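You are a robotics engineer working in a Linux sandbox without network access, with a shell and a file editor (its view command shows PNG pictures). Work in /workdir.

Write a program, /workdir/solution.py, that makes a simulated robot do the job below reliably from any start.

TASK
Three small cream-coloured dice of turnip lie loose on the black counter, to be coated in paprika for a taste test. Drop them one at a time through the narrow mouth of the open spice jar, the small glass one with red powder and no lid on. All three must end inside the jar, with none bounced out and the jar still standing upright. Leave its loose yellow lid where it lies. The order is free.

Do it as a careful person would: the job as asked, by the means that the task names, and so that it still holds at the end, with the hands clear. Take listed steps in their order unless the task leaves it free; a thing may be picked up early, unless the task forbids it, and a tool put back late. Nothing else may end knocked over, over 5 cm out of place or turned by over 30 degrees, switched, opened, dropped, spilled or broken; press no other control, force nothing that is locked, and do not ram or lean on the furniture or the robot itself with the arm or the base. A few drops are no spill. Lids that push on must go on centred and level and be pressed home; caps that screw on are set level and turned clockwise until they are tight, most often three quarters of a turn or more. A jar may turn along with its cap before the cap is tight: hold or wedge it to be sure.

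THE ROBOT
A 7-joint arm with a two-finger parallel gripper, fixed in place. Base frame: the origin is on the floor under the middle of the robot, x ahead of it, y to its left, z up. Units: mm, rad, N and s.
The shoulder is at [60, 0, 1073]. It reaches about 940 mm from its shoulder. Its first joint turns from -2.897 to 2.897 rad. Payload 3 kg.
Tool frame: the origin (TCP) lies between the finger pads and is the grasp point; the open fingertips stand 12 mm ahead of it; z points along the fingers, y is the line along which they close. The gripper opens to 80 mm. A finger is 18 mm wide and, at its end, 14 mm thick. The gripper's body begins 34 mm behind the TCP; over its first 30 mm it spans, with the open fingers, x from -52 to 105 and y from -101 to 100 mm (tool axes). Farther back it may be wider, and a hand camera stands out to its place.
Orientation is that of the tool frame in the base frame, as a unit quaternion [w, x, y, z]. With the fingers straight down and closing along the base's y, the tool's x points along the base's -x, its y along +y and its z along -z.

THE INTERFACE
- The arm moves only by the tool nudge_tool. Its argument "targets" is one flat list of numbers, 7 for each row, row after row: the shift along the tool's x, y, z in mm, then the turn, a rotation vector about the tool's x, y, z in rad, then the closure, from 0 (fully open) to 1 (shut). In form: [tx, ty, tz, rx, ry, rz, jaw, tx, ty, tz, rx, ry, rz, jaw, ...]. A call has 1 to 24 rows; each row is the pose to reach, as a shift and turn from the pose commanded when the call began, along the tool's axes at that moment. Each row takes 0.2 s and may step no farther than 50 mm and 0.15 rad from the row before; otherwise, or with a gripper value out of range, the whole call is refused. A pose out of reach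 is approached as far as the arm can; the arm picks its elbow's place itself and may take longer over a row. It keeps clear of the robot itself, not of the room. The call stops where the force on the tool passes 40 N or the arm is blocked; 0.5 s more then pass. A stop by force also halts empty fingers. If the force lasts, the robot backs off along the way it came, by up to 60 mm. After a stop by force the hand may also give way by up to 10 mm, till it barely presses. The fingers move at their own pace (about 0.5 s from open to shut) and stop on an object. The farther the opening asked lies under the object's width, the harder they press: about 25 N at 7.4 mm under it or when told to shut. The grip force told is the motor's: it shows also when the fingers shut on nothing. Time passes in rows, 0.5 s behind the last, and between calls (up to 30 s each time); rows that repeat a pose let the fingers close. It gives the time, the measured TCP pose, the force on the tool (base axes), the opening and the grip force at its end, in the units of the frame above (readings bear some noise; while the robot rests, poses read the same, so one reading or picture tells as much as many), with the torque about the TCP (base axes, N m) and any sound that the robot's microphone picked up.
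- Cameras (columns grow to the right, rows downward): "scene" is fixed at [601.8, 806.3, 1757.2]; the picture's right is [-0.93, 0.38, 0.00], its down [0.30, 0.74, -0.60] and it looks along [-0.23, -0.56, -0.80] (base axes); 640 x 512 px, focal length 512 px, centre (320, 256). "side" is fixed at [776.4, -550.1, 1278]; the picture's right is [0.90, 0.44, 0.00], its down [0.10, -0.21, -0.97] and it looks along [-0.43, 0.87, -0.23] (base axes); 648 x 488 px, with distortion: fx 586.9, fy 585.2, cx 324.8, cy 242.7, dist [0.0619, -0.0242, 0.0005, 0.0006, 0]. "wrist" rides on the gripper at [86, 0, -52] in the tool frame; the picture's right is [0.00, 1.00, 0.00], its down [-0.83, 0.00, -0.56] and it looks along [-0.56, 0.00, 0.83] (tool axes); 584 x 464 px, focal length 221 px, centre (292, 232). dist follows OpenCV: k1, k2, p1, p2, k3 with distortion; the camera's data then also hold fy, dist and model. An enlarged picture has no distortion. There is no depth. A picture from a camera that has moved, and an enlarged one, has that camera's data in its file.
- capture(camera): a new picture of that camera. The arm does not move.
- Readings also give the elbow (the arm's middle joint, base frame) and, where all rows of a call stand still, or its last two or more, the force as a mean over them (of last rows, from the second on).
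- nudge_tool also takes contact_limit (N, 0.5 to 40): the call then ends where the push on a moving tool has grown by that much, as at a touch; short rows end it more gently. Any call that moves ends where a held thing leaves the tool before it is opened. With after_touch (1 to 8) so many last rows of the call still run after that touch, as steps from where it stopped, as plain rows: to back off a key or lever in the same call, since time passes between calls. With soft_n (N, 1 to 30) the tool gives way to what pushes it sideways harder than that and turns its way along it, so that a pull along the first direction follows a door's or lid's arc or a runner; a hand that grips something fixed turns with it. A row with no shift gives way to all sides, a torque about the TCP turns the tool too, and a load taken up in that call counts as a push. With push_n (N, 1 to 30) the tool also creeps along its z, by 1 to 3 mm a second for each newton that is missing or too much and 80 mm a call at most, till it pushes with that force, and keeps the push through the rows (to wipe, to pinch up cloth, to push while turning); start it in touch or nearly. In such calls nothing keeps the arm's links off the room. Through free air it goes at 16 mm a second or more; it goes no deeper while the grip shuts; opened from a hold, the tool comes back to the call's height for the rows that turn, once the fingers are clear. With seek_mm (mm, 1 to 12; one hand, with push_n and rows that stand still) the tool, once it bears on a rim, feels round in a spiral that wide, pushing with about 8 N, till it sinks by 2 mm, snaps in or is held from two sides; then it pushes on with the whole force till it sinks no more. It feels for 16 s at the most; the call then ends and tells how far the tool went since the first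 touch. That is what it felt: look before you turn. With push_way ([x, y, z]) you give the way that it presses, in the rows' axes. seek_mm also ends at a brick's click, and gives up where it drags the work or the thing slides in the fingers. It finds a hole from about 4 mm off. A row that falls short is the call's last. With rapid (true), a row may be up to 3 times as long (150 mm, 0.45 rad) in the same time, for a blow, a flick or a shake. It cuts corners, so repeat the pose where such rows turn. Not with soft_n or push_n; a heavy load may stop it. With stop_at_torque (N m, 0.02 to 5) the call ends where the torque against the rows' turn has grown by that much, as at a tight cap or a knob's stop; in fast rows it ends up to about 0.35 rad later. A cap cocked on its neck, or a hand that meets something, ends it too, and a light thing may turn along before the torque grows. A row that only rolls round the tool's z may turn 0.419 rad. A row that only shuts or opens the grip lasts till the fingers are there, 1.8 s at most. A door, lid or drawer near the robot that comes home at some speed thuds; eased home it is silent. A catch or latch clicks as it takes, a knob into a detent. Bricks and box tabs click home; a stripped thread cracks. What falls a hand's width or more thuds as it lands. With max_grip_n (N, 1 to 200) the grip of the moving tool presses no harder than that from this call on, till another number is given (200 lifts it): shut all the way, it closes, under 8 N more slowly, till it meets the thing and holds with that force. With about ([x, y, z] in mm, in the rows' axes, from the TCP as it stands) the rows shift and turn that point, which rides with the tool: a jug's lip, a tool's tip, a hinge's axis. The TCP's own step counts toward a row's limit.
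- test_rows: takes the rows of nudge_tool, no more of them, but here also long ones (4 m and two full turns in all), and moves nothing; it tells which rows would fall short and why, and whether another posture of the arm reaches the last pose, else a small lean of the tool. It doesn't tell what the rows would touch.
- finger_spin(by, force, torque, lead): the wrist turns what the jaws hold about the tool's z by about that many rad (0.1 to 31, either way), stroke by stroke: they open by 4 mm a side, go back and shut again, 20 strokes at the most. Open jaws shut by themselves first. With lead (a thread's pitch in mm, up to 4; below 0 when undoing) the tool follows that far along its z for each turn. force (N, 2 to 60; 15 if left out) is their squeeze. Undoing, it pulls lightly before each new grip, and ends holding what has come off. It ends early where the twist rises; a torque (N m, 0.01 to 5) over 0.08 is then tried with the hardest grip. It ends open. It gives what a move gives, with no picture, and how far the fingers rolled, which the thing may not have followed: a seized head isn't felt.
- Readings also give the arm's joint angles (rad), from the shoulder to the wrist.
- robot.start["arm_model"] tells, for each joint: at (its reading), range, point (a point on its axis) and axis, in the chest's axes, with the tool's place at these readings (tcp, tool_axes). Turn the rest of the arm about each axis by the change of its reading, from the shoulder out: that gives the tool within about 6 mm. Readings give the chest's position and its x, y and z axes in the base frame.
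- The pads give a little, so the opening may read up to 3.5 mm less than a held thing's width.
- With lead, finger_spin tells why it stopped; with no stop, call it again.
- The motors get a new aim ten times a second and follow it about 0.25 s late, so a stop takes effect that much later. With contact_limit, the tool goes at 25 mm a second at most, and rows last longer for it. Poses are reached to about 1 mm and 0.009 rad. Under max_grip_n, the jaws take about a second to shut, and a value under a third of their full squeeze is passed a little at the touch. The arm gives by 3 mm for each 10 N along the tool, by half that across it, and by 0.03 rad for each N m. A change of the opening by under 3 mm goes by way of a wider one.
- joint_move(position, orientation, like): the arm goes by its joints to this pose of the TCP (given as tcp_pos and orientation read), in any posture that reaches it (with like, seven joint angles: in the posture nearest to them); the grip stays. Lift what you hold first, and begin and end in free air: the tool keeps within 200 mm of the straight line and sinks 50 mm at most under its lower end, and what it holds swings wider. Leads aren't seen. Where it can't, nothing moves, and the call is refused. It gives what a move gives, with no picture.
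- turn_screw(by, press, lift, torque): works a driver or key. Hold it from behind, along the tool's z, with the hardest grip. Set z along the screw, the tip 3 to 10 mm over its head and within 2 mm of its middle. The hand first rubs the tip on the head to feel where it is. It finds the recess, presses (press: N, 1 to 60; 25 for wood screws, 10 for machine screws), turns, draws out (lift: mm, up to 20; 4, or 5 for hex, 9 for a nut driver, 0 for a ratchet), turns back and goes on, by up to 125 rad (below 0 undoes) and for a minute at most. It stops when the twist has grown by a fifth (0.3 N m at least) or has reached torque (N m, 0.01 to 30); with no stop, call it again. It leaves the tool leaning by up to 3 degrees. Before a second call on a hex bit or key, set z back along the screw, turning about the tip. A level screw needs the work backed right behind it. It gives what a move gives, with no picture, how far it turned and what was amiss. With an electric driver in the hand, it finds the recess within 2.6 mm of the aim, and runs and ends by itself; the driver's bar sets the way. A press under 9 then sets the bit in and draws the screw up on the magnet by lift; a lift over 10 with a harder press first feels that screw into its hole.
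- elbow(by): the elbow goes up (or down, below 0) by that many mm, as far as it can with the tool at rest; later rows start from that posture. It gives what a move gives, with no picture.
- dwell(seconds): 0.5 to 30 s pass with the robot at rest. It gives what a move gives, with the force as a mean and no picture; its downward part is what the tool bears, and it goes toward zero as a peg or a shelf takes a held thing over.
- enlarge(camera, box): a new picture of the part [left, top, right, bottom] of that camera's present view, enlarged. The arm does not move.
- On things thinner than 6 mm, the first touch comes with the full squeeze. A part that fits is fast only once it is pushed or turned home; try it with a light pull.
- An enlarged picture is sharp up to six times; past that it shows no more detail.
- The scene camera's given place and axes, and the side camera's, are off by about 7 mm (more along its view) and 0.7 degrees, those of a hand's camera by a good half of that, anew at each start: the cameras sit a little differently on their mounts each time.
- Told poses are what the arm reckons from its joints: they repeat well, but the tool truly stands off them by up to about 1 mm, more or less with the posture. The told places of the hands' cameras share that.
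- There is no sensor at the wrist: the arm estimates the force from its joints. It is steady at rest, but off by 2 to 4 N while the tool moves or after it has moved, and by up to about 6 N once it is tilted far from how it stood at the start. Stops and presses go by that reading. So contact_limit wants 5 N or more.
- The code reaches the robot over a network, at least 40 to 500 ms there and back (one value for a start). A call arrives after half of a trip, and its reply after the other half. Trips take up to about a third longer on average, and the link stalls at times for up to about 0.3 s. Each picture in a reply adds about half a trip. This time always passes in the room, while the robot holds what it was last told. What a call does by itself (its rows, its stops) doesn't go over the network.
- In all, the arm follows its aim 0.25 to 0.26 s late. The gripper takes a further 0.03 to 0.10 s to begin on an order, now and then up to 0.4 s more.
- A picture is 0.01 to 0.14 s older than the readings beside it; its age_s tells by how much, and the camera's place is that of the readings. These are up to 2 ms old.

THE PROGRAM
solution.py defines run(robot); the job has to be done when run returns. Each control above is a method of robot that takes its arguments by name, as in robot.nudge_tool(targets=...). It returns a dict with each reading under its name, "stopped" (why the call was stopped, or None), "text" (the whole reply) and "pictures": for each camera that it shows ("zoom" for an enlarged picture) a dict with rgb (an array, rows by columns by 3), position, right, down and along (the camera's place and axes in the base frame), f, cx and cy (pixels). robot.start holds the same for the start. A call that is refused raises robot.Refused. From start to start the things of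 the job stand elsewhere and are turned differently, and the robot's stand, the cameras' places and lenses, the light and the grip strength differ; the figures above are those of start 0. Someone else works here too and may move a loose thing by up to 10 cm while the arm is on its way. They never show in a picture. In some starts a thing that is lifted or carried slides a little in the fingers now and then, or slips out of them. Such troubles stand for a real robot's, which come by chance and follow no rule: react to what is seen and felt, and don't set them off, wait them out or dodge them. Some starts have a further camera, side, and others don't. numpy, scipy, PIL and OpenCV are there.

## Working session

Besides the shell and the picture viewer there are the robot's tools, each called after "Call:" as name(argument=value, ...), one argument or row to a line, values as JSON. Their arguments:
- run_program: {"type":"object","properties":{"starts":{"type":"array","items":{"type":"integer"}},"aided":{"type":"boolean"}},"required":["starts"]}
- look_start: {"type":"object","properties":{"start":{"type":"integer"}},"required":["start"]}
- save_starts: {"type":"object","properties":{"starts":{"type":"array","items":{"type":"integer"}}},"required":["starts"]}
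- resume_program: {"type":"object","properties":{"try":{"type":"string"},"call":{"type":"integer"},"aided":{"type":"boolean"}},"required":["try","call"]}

Start 0 reads:
t: 0.0
tcp_pos: [256.7, 363.3, 1267.4]
orientation: [0.0, 0.0, 1.0, 0.0]
ft_force: [0.0, 0.0, 0.0]
wrist_torque: [0.0, 0.0, 0.0]
gripper_width: 80.1
finger_force: 0.1
joint angles: [0.984, -0.44, 0.068, 2.016, 0.03, 1.564, 1.045]
elbow: [22.0, -47.1, 1394.0]
chest position: [-0.0, -0.0, 1073.0]
chest axes: [[1.0, 0.0, 0.0], [0.0, 1.0, 0.0], [0.0, 0.0, 1.0]]
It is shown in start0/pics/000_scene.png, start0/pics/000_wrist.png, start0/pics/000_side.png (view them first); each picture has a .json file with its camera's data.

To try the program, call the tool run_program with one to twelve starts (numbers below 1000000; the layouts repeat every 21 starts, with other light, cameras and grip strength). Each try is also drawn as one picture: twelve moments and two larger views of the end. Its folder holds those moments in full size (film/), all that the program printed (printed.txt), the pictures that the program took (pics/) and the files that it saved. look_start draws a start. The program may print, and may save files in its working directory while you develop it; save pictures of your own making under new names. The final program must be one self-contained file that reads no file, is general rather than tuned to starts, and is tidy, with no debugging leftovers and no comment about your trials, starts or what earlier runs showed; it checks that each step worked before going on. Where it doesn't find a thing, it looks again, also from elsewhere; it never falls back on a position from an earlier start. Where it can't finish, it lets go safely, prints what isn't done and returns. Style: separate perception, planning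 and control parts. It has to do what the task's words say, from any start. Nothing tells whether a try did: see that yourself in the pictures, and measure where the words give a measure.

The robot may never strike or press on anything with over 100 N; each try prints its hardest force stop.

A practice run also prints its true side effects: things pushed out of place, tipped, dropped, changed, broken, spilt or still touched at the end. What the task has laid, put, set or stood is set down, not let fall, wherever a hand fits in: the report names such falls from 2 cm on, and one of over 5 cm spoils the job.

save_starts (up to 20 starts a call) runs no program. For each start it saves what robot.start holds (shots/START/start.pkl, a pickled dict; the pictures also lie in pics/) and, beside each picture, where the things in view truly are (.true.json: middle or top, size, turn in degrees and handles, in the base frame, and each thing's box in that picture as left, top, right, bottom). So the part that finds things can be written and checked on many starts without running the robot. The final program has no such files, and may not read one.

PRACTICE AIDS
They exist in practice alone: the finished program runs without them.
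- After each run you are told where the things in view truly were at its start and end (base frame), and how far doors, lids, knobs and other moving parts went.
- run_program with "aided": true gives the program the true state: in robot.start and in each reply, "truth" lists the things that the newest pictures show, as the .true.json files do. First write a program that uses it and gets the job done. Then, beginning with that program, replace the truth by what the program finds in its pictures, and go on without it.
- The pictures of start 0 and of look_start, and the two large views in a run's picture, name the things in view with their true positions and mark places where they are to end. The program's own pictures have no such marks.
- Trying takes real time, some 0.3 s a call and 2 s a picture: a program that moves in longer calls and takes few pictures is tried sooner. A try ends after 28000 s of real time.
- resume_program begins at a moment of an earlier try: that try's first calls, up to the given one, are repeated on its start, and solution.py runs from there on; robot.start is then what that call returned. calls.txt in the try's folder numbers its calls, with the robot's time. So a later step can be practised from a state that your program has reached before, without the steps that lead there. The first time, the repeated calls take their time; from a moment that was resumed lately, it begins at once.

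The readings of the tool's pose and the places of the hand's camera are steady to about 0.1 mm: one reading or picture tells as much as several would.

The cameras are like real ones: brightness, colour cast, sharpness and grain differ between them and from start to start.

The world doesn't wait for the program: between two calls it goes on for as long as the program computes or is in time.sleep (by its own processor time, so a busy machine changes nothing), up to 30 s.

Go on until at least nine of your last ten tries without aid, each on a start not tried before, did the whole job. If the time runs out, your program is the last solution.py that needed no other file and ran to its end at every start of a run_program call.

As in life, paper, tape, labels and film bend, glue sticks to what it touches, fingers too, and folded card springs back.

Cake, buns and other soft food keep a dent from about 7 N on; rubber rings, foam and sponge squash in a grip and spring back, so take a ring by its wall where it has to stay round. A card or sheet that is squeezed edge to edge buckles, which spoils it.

```bash
cd /workdir; ls -laR . | head -50; cat start0/pics/*.json; nproc; python3 -V; pip list 2>/dev/null | head -50
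```

```text
.:
total 16
drwxr-xr-x  4 agent agent 4096 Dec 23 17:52 .
drwxr-xr-x 22 root  root  4096 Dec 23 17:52 ..
drwxr-xr-x  2 agent agent 4096 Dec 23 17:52 pics
drwxr-xr-x  3 agent agent 4096 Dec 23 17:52 start0

./pics:
total 8
drwxr-xr-x 2 agent agent 4096 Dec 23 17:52 .
drwxr-xr-x 4 agent agent 4096 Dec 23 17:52 ..

./start0:
total 12
drwxr-xr-x 3 agent agent 4096 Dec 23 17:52 .
drwxr-xr-x 4 agent agent 4096 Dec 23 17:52 ..
drwxr-xr-x 2 agent agent 4096 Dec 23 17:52 pics

./start0/pics:
total 1260
drwxr-xr-x 2 agent agent   4096 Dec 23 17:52 .
drwxr-xr-x 3 agent agent   4096 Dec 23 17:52 ..
-rw-r--r-- 1 agent agent    194 Jan  1  1970 000_scene.json
-rw-r--r-- 1 agent agent 454326 Jan  1  1970 000_scene.png
-rw-r--r-- 1 agent agent    272 Jan  1  1970 000_side.json
-rw-r--r-- 1 agent agent 475074 Jan  1  1970 000_side.png
-rw-r--r-- 1 agent agent    194 Jan  1  1970 000_wrist.json
-rw-r--r-- 1 agent agent 336013 Jan  1  1970 000_wrist.png
{"position": [601.8, 806.3, 1757.2], "right": [-0.9258, 0.378, 0.0], "down": [0.3014, 0.7384, -0.6033], "along": [-0.228, -0.5585, -0.7975], "f": 511.7, "cx": 320.0, "cy": 256.0, "age_s": 0.085}{"position": [776.4, -550.1, 1278.0], "right": [0.8987, 0.4385, 0.0], "down": [0.1009, -0.2067, -0.9732], "along": [-0.4267, 0.8746, -0.23], "f": 586.9, "cx": 324.8, "cy": 242.7, "fy": 585.2, "dist": [0.0619, -0.0242, 0.0005, 0.0006, 0], "model": "radial", "age_s": 0.093}{"position": [170.0, 363.2, 1319.7], "right": [-0.0005, 1.0, 0.0013], "down": [0.8262, -0.0005, 0.5634], "along": [0.5634, 0.0014, -0.8262], "f": 221.3, "cx": 292.0, "cy": 232.0, "age_s": 0.048}2
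Python 3.13.15
```

View /workdir/start0/pics/000_scene.png

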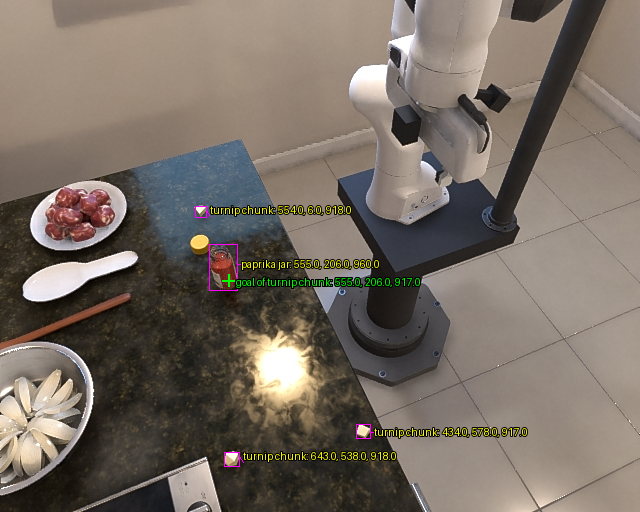

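View /workdir/start0/pics/000_wrist.png

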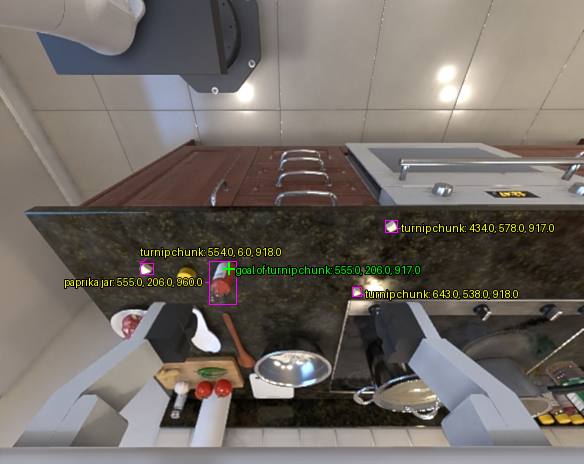

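View /workdir/start0/pics/000_side.png

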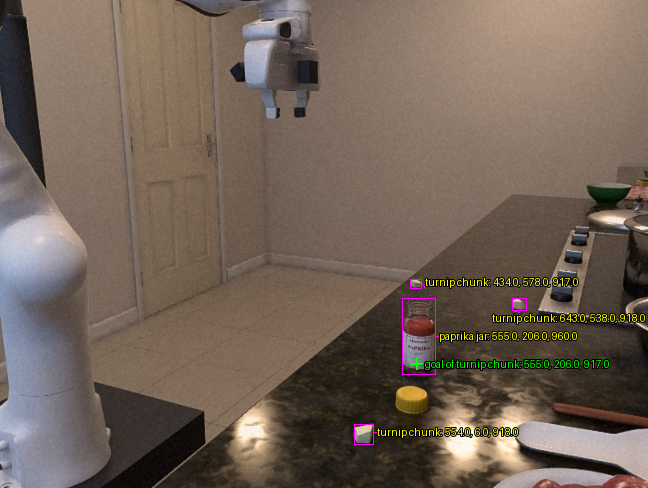

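Call:
save_starts(
  starts=[0,1,2,3,4,5,6,7,8,9,10,11,12,13,14,15,16,17,18,19],
)

```text
shots/0: start.pkl, pics/000_scene.true.json, pics/000_wrist.true.json, pics/000_side.true.json
shots/1: start.pkl, pics/000_scene.true.json, pics/000_wrist.true.json, pics/000_side.true.json
shots/2: start.pkl, pics/000_scene.true.json, pics/000_wrist.true.json, pics/000_side.true.json
shots/3: start.pkl, pics/000_scene.true.json, pics/000_wrist.true.json, pics/000_side.true.json
shots/4: start.pkl, pics/000_scene.true.json, pics/000_wrist.true.json, pics/000_side.true.json
shots/5: start.pkl, pics/000_scene.true.json, pics/000_wrist.true.json, pics/000_side.true.json
shots/6: start.pkl, pics/000_scene.true.json, pics/000_wrist.true.json, pics/000_side.true.json
shots/7: start.pkl, pics/000_scene.true.json, pics/000_wrist.true.json, pics/000_side.true.json
shots/8: start.pkl, pics/000_scene.true.json, pics/000_wrist.true.json, pics/000_side.true.json
shots/9: start.pkl, pics/000_scene.true.json, pics/000_wrist.true.json, pics/000_side.true.json
shots/10: start.pkl, pics/000_scene.true.json, pics/000_wrist.true.json, pics/000_side.true.json
shots/11: start.pkl, pics/000_scene.true.json, pics/000_wrist.true.json, pics/000_side.true.json
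shots/12: start.pkl, pics/000_scene.true.json, pics/000_wrist.true.json, pics/000_side.true.json
shots/13: start.pkl, pics/000_scene.true.json, pics/000_wrist.true.json, pics/000_side.true.json
shots/14: start.pkl, pics/000_scene.true.json, pics/000_wrist.true.json, pics/000_side.true.json
shots/15: start.pkl, pics/000_scene.true.json, pics/000_wrist.true.json, pics/000_side.true.json
shots/16: start.pkl, pics/000_scene.true.json, pics/000_wrist.true.json, pics/000_side.true.json
shots/17: start.pkl, pics/000_scene.true.json, pics/000_wrist.true.json, pics/000_side.true.json
shots/18: start.pkl, pics/000_scene.true.json, pics/000_wrist.true.json, pics/000_side.true.json
shots/19: start.pkl, pics/000_scene.true.json, pics/000_wrist.true.json, pics/000_side.true.json
```

```bash
cd /workdir; ls shots/0 shots/0/pics; cat shots/0/pics/000_scene.true.json; echo; python3 -c "
import pickle,numpy as np
s=pickle.load(open('shots/0/start.pkl','rb'))
for k,v in s.items():
    if k=='pictures':
        for c,p in v.items(): print(c,{a:(b.shape if a=='rgb' else b) for a,b in p.items()})
    else: print(k,repr(v))
"
python3 -c "
import cv2,scipy,numpy;print(cv2.__version__,scipy.__version__,numpy.__version__)"
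```

```text
shots/0:
pics
start.pkl

shots/0/pics:
000_scene.json
000_scene.png
000_scene.true.json
000_side.json
000_side.png
000_side.true.json
000_wrist.json
000_wrist.png
000_wrist.true.json
{"time_s": 0.0, "things": [{"name": "turnip chunk", "centre": [643.0, 538.0, 918.0], "size": [21.0, 22.0, 16.0], "yaw": -46.0, "tilt": 0, "foot_top_z": [910.0, 926.0], "box": [224, 452, 239, 466]}, {"name": "paprika jar", "centre": [555.0, 206.0, 960.0], "size": [43.0, 43.0, 100.0], "yaw": 19.0, "tilt": 0, "foot_top_z": [910.0, 1010.0], "box": [209, 244, 237, 290]}, {"name": "turnip chunk", "centre": [434.0, 578.0, 917.0], "size": [21.0, 24.0, 14.0], "yaw": -77.0, "tilt": 0, "foot_top_z": [910.0, 925.0], "box": [356, 424, 370, 438]}, {"name": "turnip chunk", "centre": [554.0, 6.0, 918.0], "size": [22.0, 24.0, 16.0], "yaw": -170.0, "tilt": 0, "foot_top_z": [910.0, 926.0], "box": [195, 206, 206, 217]}]}
stopped None
text 't: 0.0\ntcp_pos: [256.7, 363.3, 1267.4]\norientation: [0.0, 0.0, 1.0, 0.0]\nft_force: [0.0, 0.0, 0.0]\nwrist_torque: [0.0, 0.0, 0.0]\ngripper_width: 80.1\nfinger_force: 0.1\njoint angles: [0.984, -0.44, 0.068, 2.016, 0.03, 1.564, 1.045]\nelbow: [22.0, -47.1, 1394.0]\nchest position: [-0.0, -0.0, 1073.0]\nchest axes: [[1.0, 0.0, 0.0], [0.0, 1.0, 0.0], [0.0, 0.0, 1.0]]'
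t 0.0
tcp_pos [256.7, 363.3, 1267.4]
orientation [0.0, 0.0, 1.0, 0.0]
ft_force [0.0, 0.0, 0.0]
wrist_torque [0.0, 0.0, 0.0]
gripper_width 80.1
finger_force 0.1
joint angles [0.984, -0.44, 0.068, 2.016, 0.03, 1.564, 1.045]
elbow [22.0, -47.1, 1394.0]
chest position [-0.0, -0.0, 1073.0]
chest axes [[1.0, 0.0, 0.0], [0.0, 1.0, 0.0], [0.0, 0.0, 1.0]]
scene {'position': array([ 601.8,  806.3, 1757.2]), 'right': array([-0.9258,  0.378 ,  0.    ]), 'down': array([ 0.3014,  0.7384, -0.6033]), 'along': array([-0.228 , -0.5585, -0.7975]), 'f': 511.7, 'cx': 320.0, 'cy': 256.0, 'age_s': 0.085, 'rgb': (512, 640, 3)}
wrist {'position': array([ 170. ,  363.2, 1319.7]), 'right': array([-5.0e-04,  1.0e+00,  1.3e-03]), 'down': array([ 8.262e-01, -5.000e-04,  5.634e-01]), 'along': array([ 0.5634,  0.0014, -0.8262]), 'f': 221.3, 'cx': 292.0, 'cy': 232.0, 'age_s': 0.048, 'rgb': (464, 584, 3)}
side {'position': array([ 776.4, -550.1, 1278. ]), 'right': array([0.8987, 0.4385, 0.    ]), 'down': array([ 0.1009, -0.2067, -0.9732]), 'along': array([-0.4267,  0.8746, -0.23  ]), 'f': 586.9, 'cx': 324.8, 'cy': 242.7, 'fy': 585.2, 'dist': array([ 0.0619, -0.0242,  0.0005,  0.0006,  0.    ]), 'model': 'radial', 'age_s': 0.093, 'rgb': (488, 648, 3)}
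arm_model {'at': [0.98402, -0.44, 0.06859, 2.01551, 0.02915, 1.56434, 1.04545], 'range': [[-2.86234, 2.86234], [-1.72788, 1.72788], [-2.86234, 2.86234], [0.10472, 3.03687], [-2.86234, 2.86234], [-0.57596, 3.12414], [-3.64774, 2.07694]], 'point': [[60.0, 0.0, 0.0], [60.0, 0.0, 0.0], [-14.5, -112.1, 285.9], [22.0, -47.0, 321.0], [212.6, 286.9, 401.3], [212.6, 286.9, 401.3], [256.8, 363.2, 294.4]], 'axis': [[0.0, 0.0, 1.0], [-0.8327, 0.5537, 0.0], [-0.2359, -0.3547, 0.9047], [-0.8651, 0.5008, -0.0292], [0.5012, 0.8653, -0.0056], [-0.8653, 0.5012, 0.0], [0.0005, 0.0008, -1.0]], 'slides': [False, False, False, False, False, False, False], 'tcp': [256.8, 363.3, 194.4], 'tool_axes': [[-1.0, -0.0004, -0.0005], [-0.0004, 1.0, 0.0008], [0.0005, 0.0008, -1.0]]}
4.12.0 1.16.1 2.3.5
```

Call:
save_starts(
  starts=[20,21,22,23,24,25,26,27,28,29,30,31,32,33,34,35,36,37,38,39],
)

```text
shots/20: start.pkl, pics/000_scene.true.json, pics/000_wrist.true.json, pics/000_side.true.json
shots/21: start.pkl, pics/000_scene.true.json, pics/000_wrist.true.json, pics/000_side.true.json
shots/22: start.pkl, pics/000_scene.true.json, pics/000_wrist.true.json, pics/000_side.true.json
shots/23: start.pkl, pics/000_scene.true.json, pics/000_wrist.true.json, pics/000_side.true.json
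shots/24: start.pkl, pics/000_scene.true.json, pics/000_wrist.true.json, pics/000_side.true.json
shots/25: start.pkl, pics/000_scene.true.json, pics/000_wrist.true.json, pics/000_side.true.json
shots/26: start.pkl, pics/000_scene.true.json, pics/000_wrist.true.json, pics/000_side.true.json
shots/27: start.pkl, pics/000_scene.true.json, pics/000_wrist.true.json, pics/000_side.true.json
shots/28: start.pkl, pics/000_scene.true.json, pics/000_wrist.true.json, pics/000_side.true.json
shots/29: start.pkl, pics/000_scene.true.json, pics/000_wrist.true.json, pics/000_side.true.json
shots/30: start.pkl, pics/000_scene.true.json, pics/000_wrist.true.json, pics/000_side.true.json
shots/31: start.pkl, pics/000_scene.true.json, pics/000_wrist.true.json, pics/000_side.true.json
shots/32: start.pkl, pics/000_scene.true.json, pics/000_wrist.true.json, pics/000_side.true.json
shots/33: start.pkl, pics/000_scene.true.json, pics/000_wrist.true.json, pics/000_side.true.json
shots/34: start.pkl, pics/000_scene.true.json, pics/000_wrist.true.json, pics/000_side.true.json
shots/35: start.pkl, pics/000_scene.true.json, pics/000_wrist.true.json, pics/000_side.true.json
shots/36: start.pkl, pics/000_scene.true.json, pics/000_wrist.true.json, pics/000_side.true.json
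shots/37: start.pkl, pics/000_scene.true.json, pics/000_wrist.true.json, pics/000_side.true.json
shots/38: start.pkl, pics/000_scene.true.json, pics/000_wrist.true.json, pics/000_side.true.json
shots/39: start.pkl, pics/000_scene.true.json, pics/000_wrist.true.json, pics/000_side.true.json
```

```bash
cd /workdir; cat > tools.py <<'E'
import pickle,json,glob,numpy as np,cv2
def load(i):
    return pickle.load(open(f'/workdir/shots/{i}/start.pkl','rb'))
def truth(i):
    out=[]
    for f in sorted(glob.glob(f'/workdir/shots/{i}/pics/*.true.json')):
        for t in json.load(open(f))['things']:
            if not any(o['name']==t['name'] and o['centre']==t['centre'] for o in out): out.append(t)
    return out
def sheet(ims,cols,name):
    h=max(i.shape[0] for i in ims); w=max(i.shape[1] for i in ims)
    rows=(len(ims)+cols-1)//cols
    S=np.zeros((rows*h,cols*w,3),np.uint8)
    for k,i in enumerate(ims):
        S[k//cols*h:k//cols*h+i.shape[0],k%cols*w:k%cols*w+i.shape[1]]=i
    cv2.imwrite(name,S[...,::-1])
E
python3 -c "
from tools import *
for i in range(40):
    s=load(i); print(i,s['tcp_pos'],s['orientation'],s['chest position'],list(s['pictures']),s['pictures']['scene']['position'],s['pictures']['wrist']['f'],s['pictures']['wrist']['rgb'].shape, 'dist' in s['pictures']['wrist'])
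    if i<22:
      for t in truth(i): print('    ',t['name'],t['centre'],t['size'],t['yaw'],t['tilt'],t['foot_top_z'])
for k in range(0,24,6):
    sheet([load(i)['pictures']['scene']['rgb'] for i in range(k,k+6)],3,f'pics/scene{k}.png')
    sheet([load(i)['pictures']['wrist']['rgb'] for i in range(k,k+6)],3,f'pics/wrist{k}.png')
"
```

```text
0 [256.7, 363.3, 1267.4] [0.0, 0.0, 1.0, 0.0] [-0.0, -0.0, 1073.0] ['scene', 'wrist', 'side'] [ 601.8  806.3 1757.2] 221.3 (464, 584, 3) False
     turnip chunk [643.0, 538.0, 918.0] [21.0, 22.0, 16.0] -46.0 0 [910.0, 926.0]
     paprika jar [555.0, 206.0, 960.0] [43.0, 43.0, 100.0] 19.0 0 [910.0, 1010.0]
     turnip chunk [434.0, 578.0, 917.0] [21.0, 24.0, 14.0] -77.0 0 [910.0, 925.0]
     turnip chunk [554.0, 6.0, 918.0] [22.0, 24.0, 16.0] -170.0 0 [910.0, 926.0]
1 [375.5, 364.5, 1285.0] [0.0, 0.0, 1.0, 0.0] [0.1, -0.0, 1073.0] ['scene', 'wrist', 'side'] [-725.6  352.9 1688. ] 221.3 (464, 584, 3) False
     turnip chunk [167.0, 750.0, 918.0] [21.0, 22.0, 16.0] -33.0 0 [910.0, 926.0]
     paprika jar [240.0, 614.0, 960.0] [43.0, 43.0, 100.0] -19.0 0 [910.0, 1010.0]
     turnip chunk [200.0, 690.0, 917.0] [21.0, 24.0, 14.0] -80.0 0 [910.0, 925.0]
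     turnip chunk [307.0, 581.0, 918.0] [22.0, 24.0, 16.0] 71.0 0 [910.0, 926.0]
     lid [445.0, 516.0, 919.0] [39.0, 39.0, 18.0] -45.0 0 [910.0, 928.0]
2 [58.9, 371.9, 1250.8] [0.0, -0.001, 1.0, 0.0] [0.0, -0.1, 1073.0] ['scene', 'wrist', 'side'] [ 643.9  863.7 1601.8] 221.3 (464, 584, 3) False
     turnip chunk [202.0, 554.0, 918.0] [21.0, 22.0, 16.0] 125.0 0 [910.0, 926.0]
     paprika jar [289.0, 585.0, 960.0] [43.0, 43.0, 100.0] 50.0 0 [910.0, 1010.0]
     turnip chunk [66.0, 712.0, 917.0] [21.0, 24.0, 14.0] 151.0 0 [910.0, 925.0]
     turnip chunk [366.0, 588.0, 918.0] [22.0, 24.0, 16.0] 90.0 0 [910.0, 926.0]
3 [48.1, 546.1, 1275.6] [0.0, -0.001, 1.0, 0.001] [-0.1, 0.1, 1072.7] ['scene', 'wrist', 'side'] [ 724.2  538.9 1613. ] 221.3 (464, 584, 3) False
     turnip chunk [27.0, 815.0, 918.0] [21.0, 22.0, 16.0] -62.0 0 [910.0, 926.0]
     paprika jar [293.0, 610.0, 960.0] [43.0, 43.0, 100.0] 82.0 0 [910.0, 1010.0]
     turnip chunk [188.0, 637.0, 917.0] [21.0, 24.0, 14.0] 112.0 0 [910.0, 925.0]
     turnip chunk [282.0, 737.0, 918.0] [22.0, 24.0, 16.0] 117.0 0 [910.0, 926.0]
4 [367.7, 246.4, 1252.2] [0.0, -0.001, 1.0, 0.0] [-0.0, 0.1, 1073.0] ['scene', 'wrist', 'side'] [ 755.6  126.6 1584.3] 221.3 (464, 584, 3) False
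     turnip chunk [102.0, 705.0, 918.0] [21.0, 22.0, 16.0] 38.0 0 [910.0, 926.0]
     paprika jar [204.0, 641.0, 960.0] [43.0, 43.0, 100.0] 21.0 0 [910.0, 1010.0]
     turnip chunk [6.0, 805.0, 917.0] [21.0, 24.0, 14.0] 107.0 0 [910.0, 925.0]
     turnip chunk [202.0, 537.0, 918.0] [22.0, 24.0, 16.0] 106.0 0 [910.0, 926.0]
     lid [410.0, 481.0, 919.0] [39.0, 39.0, 18.0] -45.0 0 [910.0, 928.0]
5 [364.7, 318.0, 1244.8] [0.0, 0.0, 1.0, 0.0] [0.1, -0.0, 1072.9] ['scene', 'wrist', 'side'] [-415.6  350.  1681.8] 221.3 (464, 584, 3) False
     turnip chunk [57.0, 755.0, 918.0] [21.0, 22.0, 16.0] 173.0 0 [910.0, 926.0]
     paprika jar [268.0, 631.0, 960.0] [43.0, 43.0, 100.0] -19.0 0 [910.0, 1010.0]
     turnip chunk [114.0, 831.0, 917.0] [21.0, 24.0, 14.0] -9.0 0 [910.0, 925.0]
     turnip chunk [357.0, 394.0, 918.0] [22.0, 24.0, 16.0] -111.0 0 [910.0, 926.0]
     lid [481.0, 481.0, 919.0] [39.0, 39.0, 18.0] -45.0 0 [910.0, 928.0]
6 [465.3, 291.9, 1292.0] [0.0, 0.0, 1.0, 0.0] [0.2, 0.0, 1073.0] ['scene', 'wrist', 'side'] [ 592.7 -126.  1601. ] 221.3 (464, 584, 3) False
     turnip chunk [84.0, 531.0, 918.0] [21.0, 22.0, 16.0] -144.0 0 [910.0, 926.0]
     paprika jar [189.0, 599.0, 960.0] [43.0, 43.0, 100.0] -26.0 0 [910.0, 1010.0]
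     turnip chunk [149.0, 503.0, 917.0] [21.0, 24.0, 14.0] 18.0 0 [910.0, 925.0]
     turnip chunk [321.0, 279.0, 918.0] [22.0, 24.0, 16.0] -81.0 0 [910.0, 926.0]
     lamb piece [601.0, 496.0, 952.0] [46.0, 34.0, 29.0] -43.0 45 [929.0, 974.0]
     lamb piece [605.0, 462.0, 933.0] [47.0, 43.0, 29.0] -15.0 6 [916.0, 950.0]
     lamb piece [569.0, 499.0, 932.0] [49.0, 43.0, 27.0] -75.0 6 [916.0, 947.0]
     lid [339.0, 481.0, 919.0] [39.0, 39.0, 18.0] -45.0 0 [910.0, 928.0]
     lamb piece [652.0, 502.0, 951.0] [49.0, 41.0, 29.0] 86.0 26 [925.0, 977.0]
     lamb piece [613.0, 545.0, 958.0] [58.0, 37.0, 30.0] -164.0 6 [940.0, 977.0]
7 [102.6, 419.9, 1318.5] [0.0, -0.001, 1.0, 0.0] [0.1, -0.1, 1073.0] ['scene', 'wrist', 'side'] [ 738.4   28.5 1587. ] 221.3 (464, 584, 3) False
     turnip chunk [179.0, 754.0, 918.0] [21.0, 22.0, 16.0] -66.0 0 [910.0, 926.0]
     paprika jar [275.0, 509.0, 960.0] [43.0, 43.0, 100.0] 168.0 0 [910.0, 1010.0]
     turnip chunk [104.0, 826.0, 917.0] [21.0, 24.0, 14.0] 155.0 0 [910.0, 925.0]
     turnip chunk [512.0, 482.0, 918.0] [22.0, 24.0, 16.0] -109.0 0 [910.0, 926.0]
8 [-87.5, 552.8, 1297.8] [0.0, 0.0, 1.0, 0.0] [0.1, 0.1, 1073.0] ['scene', 'wrist', 'side'] [ 822.6  457.7 2013.2] 221.3 (464, 584, 3) False
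     turnip chunk [142.0, 656.0, 918.0] [21.0, 22.0, 16.0] -162.0 0 [910.0, 926.0]
     paprika jar [191.0, 603.0, 960.0] [43.0, 43.0, 100.0] -49.0 0 [910.0, 1010.0]
     turnip chunk [90.0, 589.0, 917.0] [21.0, 24.0, 14.0] -122.0 0 [910.0, 925.0]
     turnip chunk [308.0, 397.0, 918.0] [22.0, 24.0, 16.0] -55.0 0 [910.0, 926.0]
9 [174.7, 452.9, 1266.6] [-0.001, 0.001, 1.0, 0.002] [0.2, -0.0, 1073.2] ['scene', 'wrist', 'side'] [-286.6  876.4 1725.2] 221.3 (464, 584, 3) False
     turnip chunk [109.0, 825.0, 918.0] [21.0, 22.0, 16.0] -37.0 0 [910.0, 926.0]
     paprika jar [233.0, 431.0, 960.0] [43.0, 43.0, 100.0] 77.0 0 [910.0, 1010.0]
     turnip chunk [167.0, 588.0, 917.0] [21.0, 24.0, 14.0] 130.0 0 [910.0, 925.0]
     turnip chunk [262.0, 659.0, 918.0] [22.0, 24.0, 16.0] -8.0 0 [910.0, 926.0]
     lid [410.0, 410.0, 919.0] [39.0, 39.0, 18.0] -45.0 0 [910.0, 928.0]
10 [-90.9, 474.7, 1231.6] [0.0, 0.0, 1.0, 0.0] [0.0, 0.0, 1072.9] ['scene', 'wrist', 'side'] [ 686.7  365.1 1619.7] 221.3 (464, 584, 3) False
     turnip chunk [79.0, 909.0, 918.0] [21.0, 22.0, 16.0] -29.0 0 [910.0, 926.0]
     paprika jar [228.0, 589.0, 960.0] [43.0, 43.0, 100.0] -122.0 0 [910.0, 1010.0]
     turnip chunk [31.0, 778.0, 917.0] [21.0, 24.0, 14.0] 161.0 0 [910.0, 925.0]
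     turnip chunk [314.0, 757.0, 918.0] [22.0, 24.0, 16.0] 67.0 0 [910.0, 926.0]
11 [57.4, 532.1, 1317.8] [0.0, -0.001, 1.0, 0.0] [0.2, 0.0, 1072.9] ['scene', 'wrist', 'side'] [ 571.9  614.2 1688.5] 221.3 (464, 584, 3) False
     turnip chunk [15.0, 619.0, 918.0] [21.0, 22.0, 16.0] 161.0 0 [910.0, 926.0]
     paprika jar [132.0, 511.0, 960.0] [43.0, 43.0, 100.0] 138.0 0 [910.0, 1010.0]
     turnip chunk [145.0, 709.0, 917.0] [21.0, 24.0, 14.0] -120.0 0 [910.0, 925.0]
     turnip chunk [104.0, 563.0, 918.0] [22.0, 24.0, 16.0] -123.0 0 [910.0, 926.0]
12 [173.6, 429.2, 1312.1] [0.0, 0.0, 1.0, 0.0] [-0.1, -0.1, 1072.9] ['scene', 'wrist', 'side'] [ 991.7  341.6 1903.9] 221.3 (464, 584, 3) False
     turnip chunk [125.0, 805.0, 918.0] [21.0, 22.0, 16.0] 25.0 0 [910.0, 926.0]
     paprika jar [218.0, 569.0, 960.0] [43.0, 43.0, 100.0] 74.0 0 [910.0, 1010.0]
     turnip chunk [293.0, 546.0, 917.0] [21.0, 24.0, 14.0] 113.0 0 [910.0, 925.0]
     turnip chunk [355.0, 499.0, 918.0] [22.0, 24.0, 16.0] -35.0 0 [910.0, 926.0]
13 [-158.4, 378.7, 1255.7] [0.001, -0.002, 1.0, 0.001] [-0.1, 0.1, 1073.0] ['scene', 'wrist', 'side'] [ 866.   701.2 1681. ] 221.3 (464, 584, 3) False
     turnip chunk [10.0, 658.0, 918.0] [21.0, 22.0, 16.0] -26.0 0 [910.0, 926.0]
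     paprika jar [182.0, 490.0, 960.0] [43.0, 43.0, 100.0] 67.0 0 [910.0, 1010.0]
     turnip chunk [151.0, 861.0, 917.0] [21.0, 24.0, 14.0] -92.0 0 [910.0, 925.0]
     turnip chunk [386.0, 321.0, 918.0] [22.0, 24.0, 16.0] -19.0 0 [910.0, 926.0]
14 [150.4, 365.6, 1317.6] [0.0, 0.0, 1.0, 0.0] [-0.1, 0.1, 1073.0] ['scene', 'wrist', 'side'] [-250.   838.3 1634.9] 221.3 (464, 584, 3) False
     turnip chunk [113.0, 586.0, 918.0] [21.0, 22.0, 16.0] -17.0 0 [910.0, 926.0]
     paprika jar [309.0, 549.0, 960.0] [43.0, 43.0, 100.0] 65.0 0 [910.0, 1010.0]
     turnip chunk [271.0, 718.0, 917.0] [21.0, 24.0, 14.0] -131.0 0 [910.0, 925.0]
     turnip chunk [203.0, 492.0, 918.0] [22.0, 24.0, 16.0] -105.0 0 [910.0, 926.0]
15 [-206.5, 354.9, 1290.5] [-0.002, -0.002, 1.0, 0.0] [0.1, -0.1, 1073.1] ['scene', 'wrist', 'side'] [-419.4  708.5 1785.1] 221.3 (464, 584, 3) False
     turnip chunk [126.0, 677.0, 918.0] [21.0, 22.0, 16.0] -21.0 0 [910.0, 926.0]
     paprika jar [147.0, 530.0, 960.0] [43.0, 43.0, 100.0] -83.0 0 [910.0, 1010.0]
     turnip chunk [2.0, 827.0, 917.0] [21.0, 24.0, 14.0] -71.0 0 [910.0, 925.0]
     turnip chunk [292.0, 624.0, 918.0] [22.0, 24.0, 16.0] 155.0 0 [910.0, 926.0]
16 [289.6, 348.0, 1286.0] [0.001, 0.001, 1.0, 0.001] [0.1, -0.1, 1073.2] ['scene', 'wrist', 'side'] [-280.2  522.7 1613.1] 221.3 (464, 584, 3) False
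     turnip chunk [381.0, 520.0, 918.0] [21.0, 22.0, 16.0] 137.0 0 [910.0, 926.0]
     paprika jar [234.0, 467.0, 960.0] [43.0, 43.0, 100.0] -55.0 0 [910.0, 1010.0]
     turnip chunk [299.0, 500.0, 917.0] [21.0, 24.0, 14.0] 120.0 0 [910.0, 925.0]
     turnip chunk [311.0, 405.0, 918.0] [22.0, 24.0, 16.0] 22.0 0 [910.0, 926.0]
     lid [410.0, 410.0, 919.0] [39.0, 39.0, 18.0] -45.0 0 [910.0, 928.0]
17 [179.8, 450.7, 1272.4] [0.001, -0.001, 1.0, 0.0] [-0.1, 0.1, 1073.1] ['scene', 'wrist', 'side'] [ 745.3    4.2 1503.5] 221.3 (464, 584, 3) False
     turnip chunk [362.0, 621.0, 918.0] [21.0, 22.0, 16.0] 22.0 0 [910.0, 926.0]
     paprika jar [257.0, 538.0, 960.0] [43.0, 43.0, 100.0] -177.0 0 [910.0, 1010.0]
     turnip chunk [346.0, 482.0, 917.0] [21.0, 24.0, 14.0] 17.0 0 [910.0, 925.0]
     turnip chunk [244.0, 428.0, 918.0] [22.0, 24.0, 16.0] 168.0 0 [910.0, 926.0]
     lid [445.0, 445.0, 919.0] [39.0, 39.0, 18.0] -45.0 0 [910.0, 928.0]
18 [382.7, 103.8, 1309.2] [0.003, 0.001, 1.0, -0.002] [0.1, -0.1, 1073.0] ['scene', 'wrist', 'side'] [-105.8  690.2 1513. ] 221.3 (464, 584, 3) False
     turnip chunk [487.0, 542.0, 918.0] [21.0, 22.0, 16.0] -50.0 0 [910.0, 926.0]
     paprika jar [526.0, 274.0, 960.0] [43.0, 43.0, 100.0] 29.0 0 [910.0, 1010.0]
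     turnip chunk [613.0, 495.0, 917.0] [21.0, 24.0, 14.0] -59.0 0 [910.0, 925.0]
     turnip chunk [511.0, 96.0, 918.0] [22.0, 24.0, 16.0] -154.0 0 [910.0, 926.0]
     lid [580.0, 50.0, 919.0] [39.0, 39.0, 18.0] -90.0 0 [910.0, 928.0]
19 [-161.3, 377.3, 1271.6] [0.0, -0.001, 1.0, 0.001] [-0.1, 0.1, 1073.0] ['scene', 'wrist', 'side'] [ 561.7  135.2 1684.2] 221.3 (464, 584, 3) False
     turnip chunk [149.0, 672.0, 918.0] [21.0, 22.0, 16.0] 14.0 0 [910.0, 926.0]
     paprika jar [162.0, 547.0, 960.0] [43.0, 43.0, 100.0] 127.0 0 [910.0, 1010.0]
     turnip chunk [51.0, 635.0, 917.0] [21.0, 24.0, 14.0] 29.0 0 [910.0, 925.0]
     turnip chunk [247.0, 441.0, 918.0] [22.0, 24.0, 16.0] -55.0 0 [910.0, 926.0]
20 [383.1, 93.4, 1321.5] [-0.001, 0.0, 1.0, 0.0] [-0.0, -0.1, 1073.1] ['scene', 'wrist', 'side'] [-176.9  591.6 2029.3] 221.3 (464, 584, 3) False
     turnip chunk [523.0, 618.0, 918.0] [21.0, 22.0, 16.0] -147.0 0 [910.0, 926.0]
     paprika jar [600.0, 345.0, 960.0] [43.0, 43.0, 100.0] 150.0 0 [910.0, 1010.0]
     turnip chunk [591.0, 522.0, 917.0] [21.0, 24.0, 14.0] -63.0 0 [910.0, 925.0]
     turnip chunk [540.0, 296.0, 918.0] [22.0, 24.0, 16.0] 168.0 0 [910.0, 926.0]
21 [416.1, 249.9, 1295.1] [0.0, 0.0, 1.0, 0.0] [0.1, -0.0, 1072.9] ['scene', 'wrist', 'side'] [ 520.6 -392.8 1721.6] 221.3 (464, 584, 3) False
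     turnip chunk [643.0, 538.0, 918.0] [21.0, 22.0, 16.0] -46.0 0 [910.0, 926.0]
     paprika jar [555.0, 206.0, 960.0] [43.0, 43.0, 100.0] 19.0 0 [910.0, 1010.0]
     turnip chunk [434.0, 578.0, 917.0] [21.0, 24.0, 14.0] -77.0 0 [910.0, 925.0]
     turnip chunk [554.0, 6.0, 918.0] [22.0, 24.0, 16.0] -170.0 0 [910.0, 926.0]
     lid [580.0, 100.0, 919.0] [39.0, 39.0, 18.0] -90.0 0 [910.0, 928.0]
22 [-58.8, 481.7, 1232.1] [0.0, 0.0, 1.0, 0.0] [0.0, 0.1, 1073.0] ['scene', 'wrist', 'side'] [ 589.7   81.4 1559.6] 221.3 (464, 584, 3) False
23 [368.0, 317.5, 1233.3] [0.002, 0.0, 1.0, 0.001] [-0.1, -0.2, 1073.0] ['scene', 'wrist', 'side'] [ -90.9  930.8 1701.4] 221.3 (464, 584, 3) False
24 [296.4, 460.5, 1256.2] [0.0, 0.0, 1.0, 0.0] [-0.1, -0.0, 1072.9] ['scene', 'wrist', 'side'] [-330.7  858.6 1661.8] 221.3 (464, 584, 3) False
25 [-203.4, 356.7, 1288.4] [0.0, -0.002, 1.0, 0.001] [-0.0, -0.1, 1073.0] ['scene', 'wrist', 'side'] [ 412.3  201.4 1774.8] 221.3 (464, 584, 3) False
26 [105.4, 544.8, 1302.8] [0.0, -0.001, 1.0, 0.001] [0.0, 0.1, 1073.0] ['scene', 'wrist', 'side'] [ 479.4  -11.6 1732.3] 221.3 (464, 584, 3) False
27 [5.0, 479.3, 1251.2] [0.0, 0.0, 1.0, 0.001] [0.0, -0.1, 1072.8] ['scene', 'wrist', 'side'] [ 726.1 -482.4 1667.1] 221.3 (464, 584, 3) False
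28 [76.9, 494.4, 1225.3] [0.0, -0.001, 1.0, 0.0] [0.0, -0.1, 1073.0] ['scene', 'wrist', 'side'] [-260.6 1052.6 1555.3] 221.3 (464, 584, 3) False
29 [444.6, 327.6, 1267.2] [0.0, -0.001, 1.0, 0.0] [-0.1, -0.1, 1073.0] ['scene', 'wrist', 'side'] [-667.9  395.3 1852.5] 221.3 (464, 584, 3) False
30 [260.0, 312.4, 1298.5] [0.0, 0.0, 1.0, 0.0] [-0.1, 0.1, 1073.0] ['scene', 'wrist', 'side'] [-444.8  568.1 1698.2] 221.3 (464, 584, 3) False
31 [-9.1, 432.2, 1229.9] [0.001, 0.0, 1.0, 0.001] [0.1, 0.1, 1073.0] ['scene', 'wrist', 'side'] [ 704.2  272.3 1526.8] 221.3 (464, 584, 3) False
32 [-193.0, 362.2, 1227.4] [-0.001, 0.0, 1.0, 0.0] [0.1, -0.0, 1072.9] ['scene', 'wrist', 'side'] [ 522.6  655.4 1726.3] 221.3 (464, 584, 3) False
33 [98.7, 412.7, 1289.8] [0.0, 0.0, 1.0, 0.0] [0.1, -0.1, 1072.7] ['scene', 'wrist', 'side'] [ 488.2  -53.9 1561.8] 221.3 (464, 584, 3) False
34 [-36.1, 492.6, 1323.6] [0.0, 0.0, 1.0, 0.0] [-0.2, -0.0, 1073.1] ['scene', 'wrist', 'side'] [ 490.6   20.8 1845. ] 221.3 (464, 584, 3) False
35 [-93.2, 476.1, 1201.1] [0.0, -0.001, 1.0, 0.0] [-0.2, -0.0, 1073.0] ['scene', 'wrist', 'side'] [ 425.5   69.1 1684.6] 221.3 (464, 584, 3) False
36 [327.7, 268.5, 1246.7] [0.0, 0.0, 1.0, 0.001] [-0.0, -0.1, 1073.0] ['scene', 'wrist', 'side'] [-360.6  432.4 1796.7] 221.3 (464, 584, 3) False
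37 [94.4, 435.2, 1323.8] [-0.001, -0.001, 1.0, -0.001] [0.0, 0.0, 1073.0] ['scene', 'wrist', 'side'] [-273.2  474.3 1644.6] 221.3 (464, 584, 3) False
38 [61.0, 431.3, 1224.6] [0.0, 0.0, 1.0, 0.0] [0.1, -0.2, 1073.2] ['scene', 'wrist', 'side'] [ 634.    88.1 1662.7] 221.3 (464, 584, 3) False
39 [166.1, 528.0, 1243.6] [0.0, 0.0, 1.0, 0.0] [0.0, -0.0, 1073.1] ['scene', 'wrist', 'side'] [1101.3  272.5 1557.3] 221.3 (464, 584, 3) False
```

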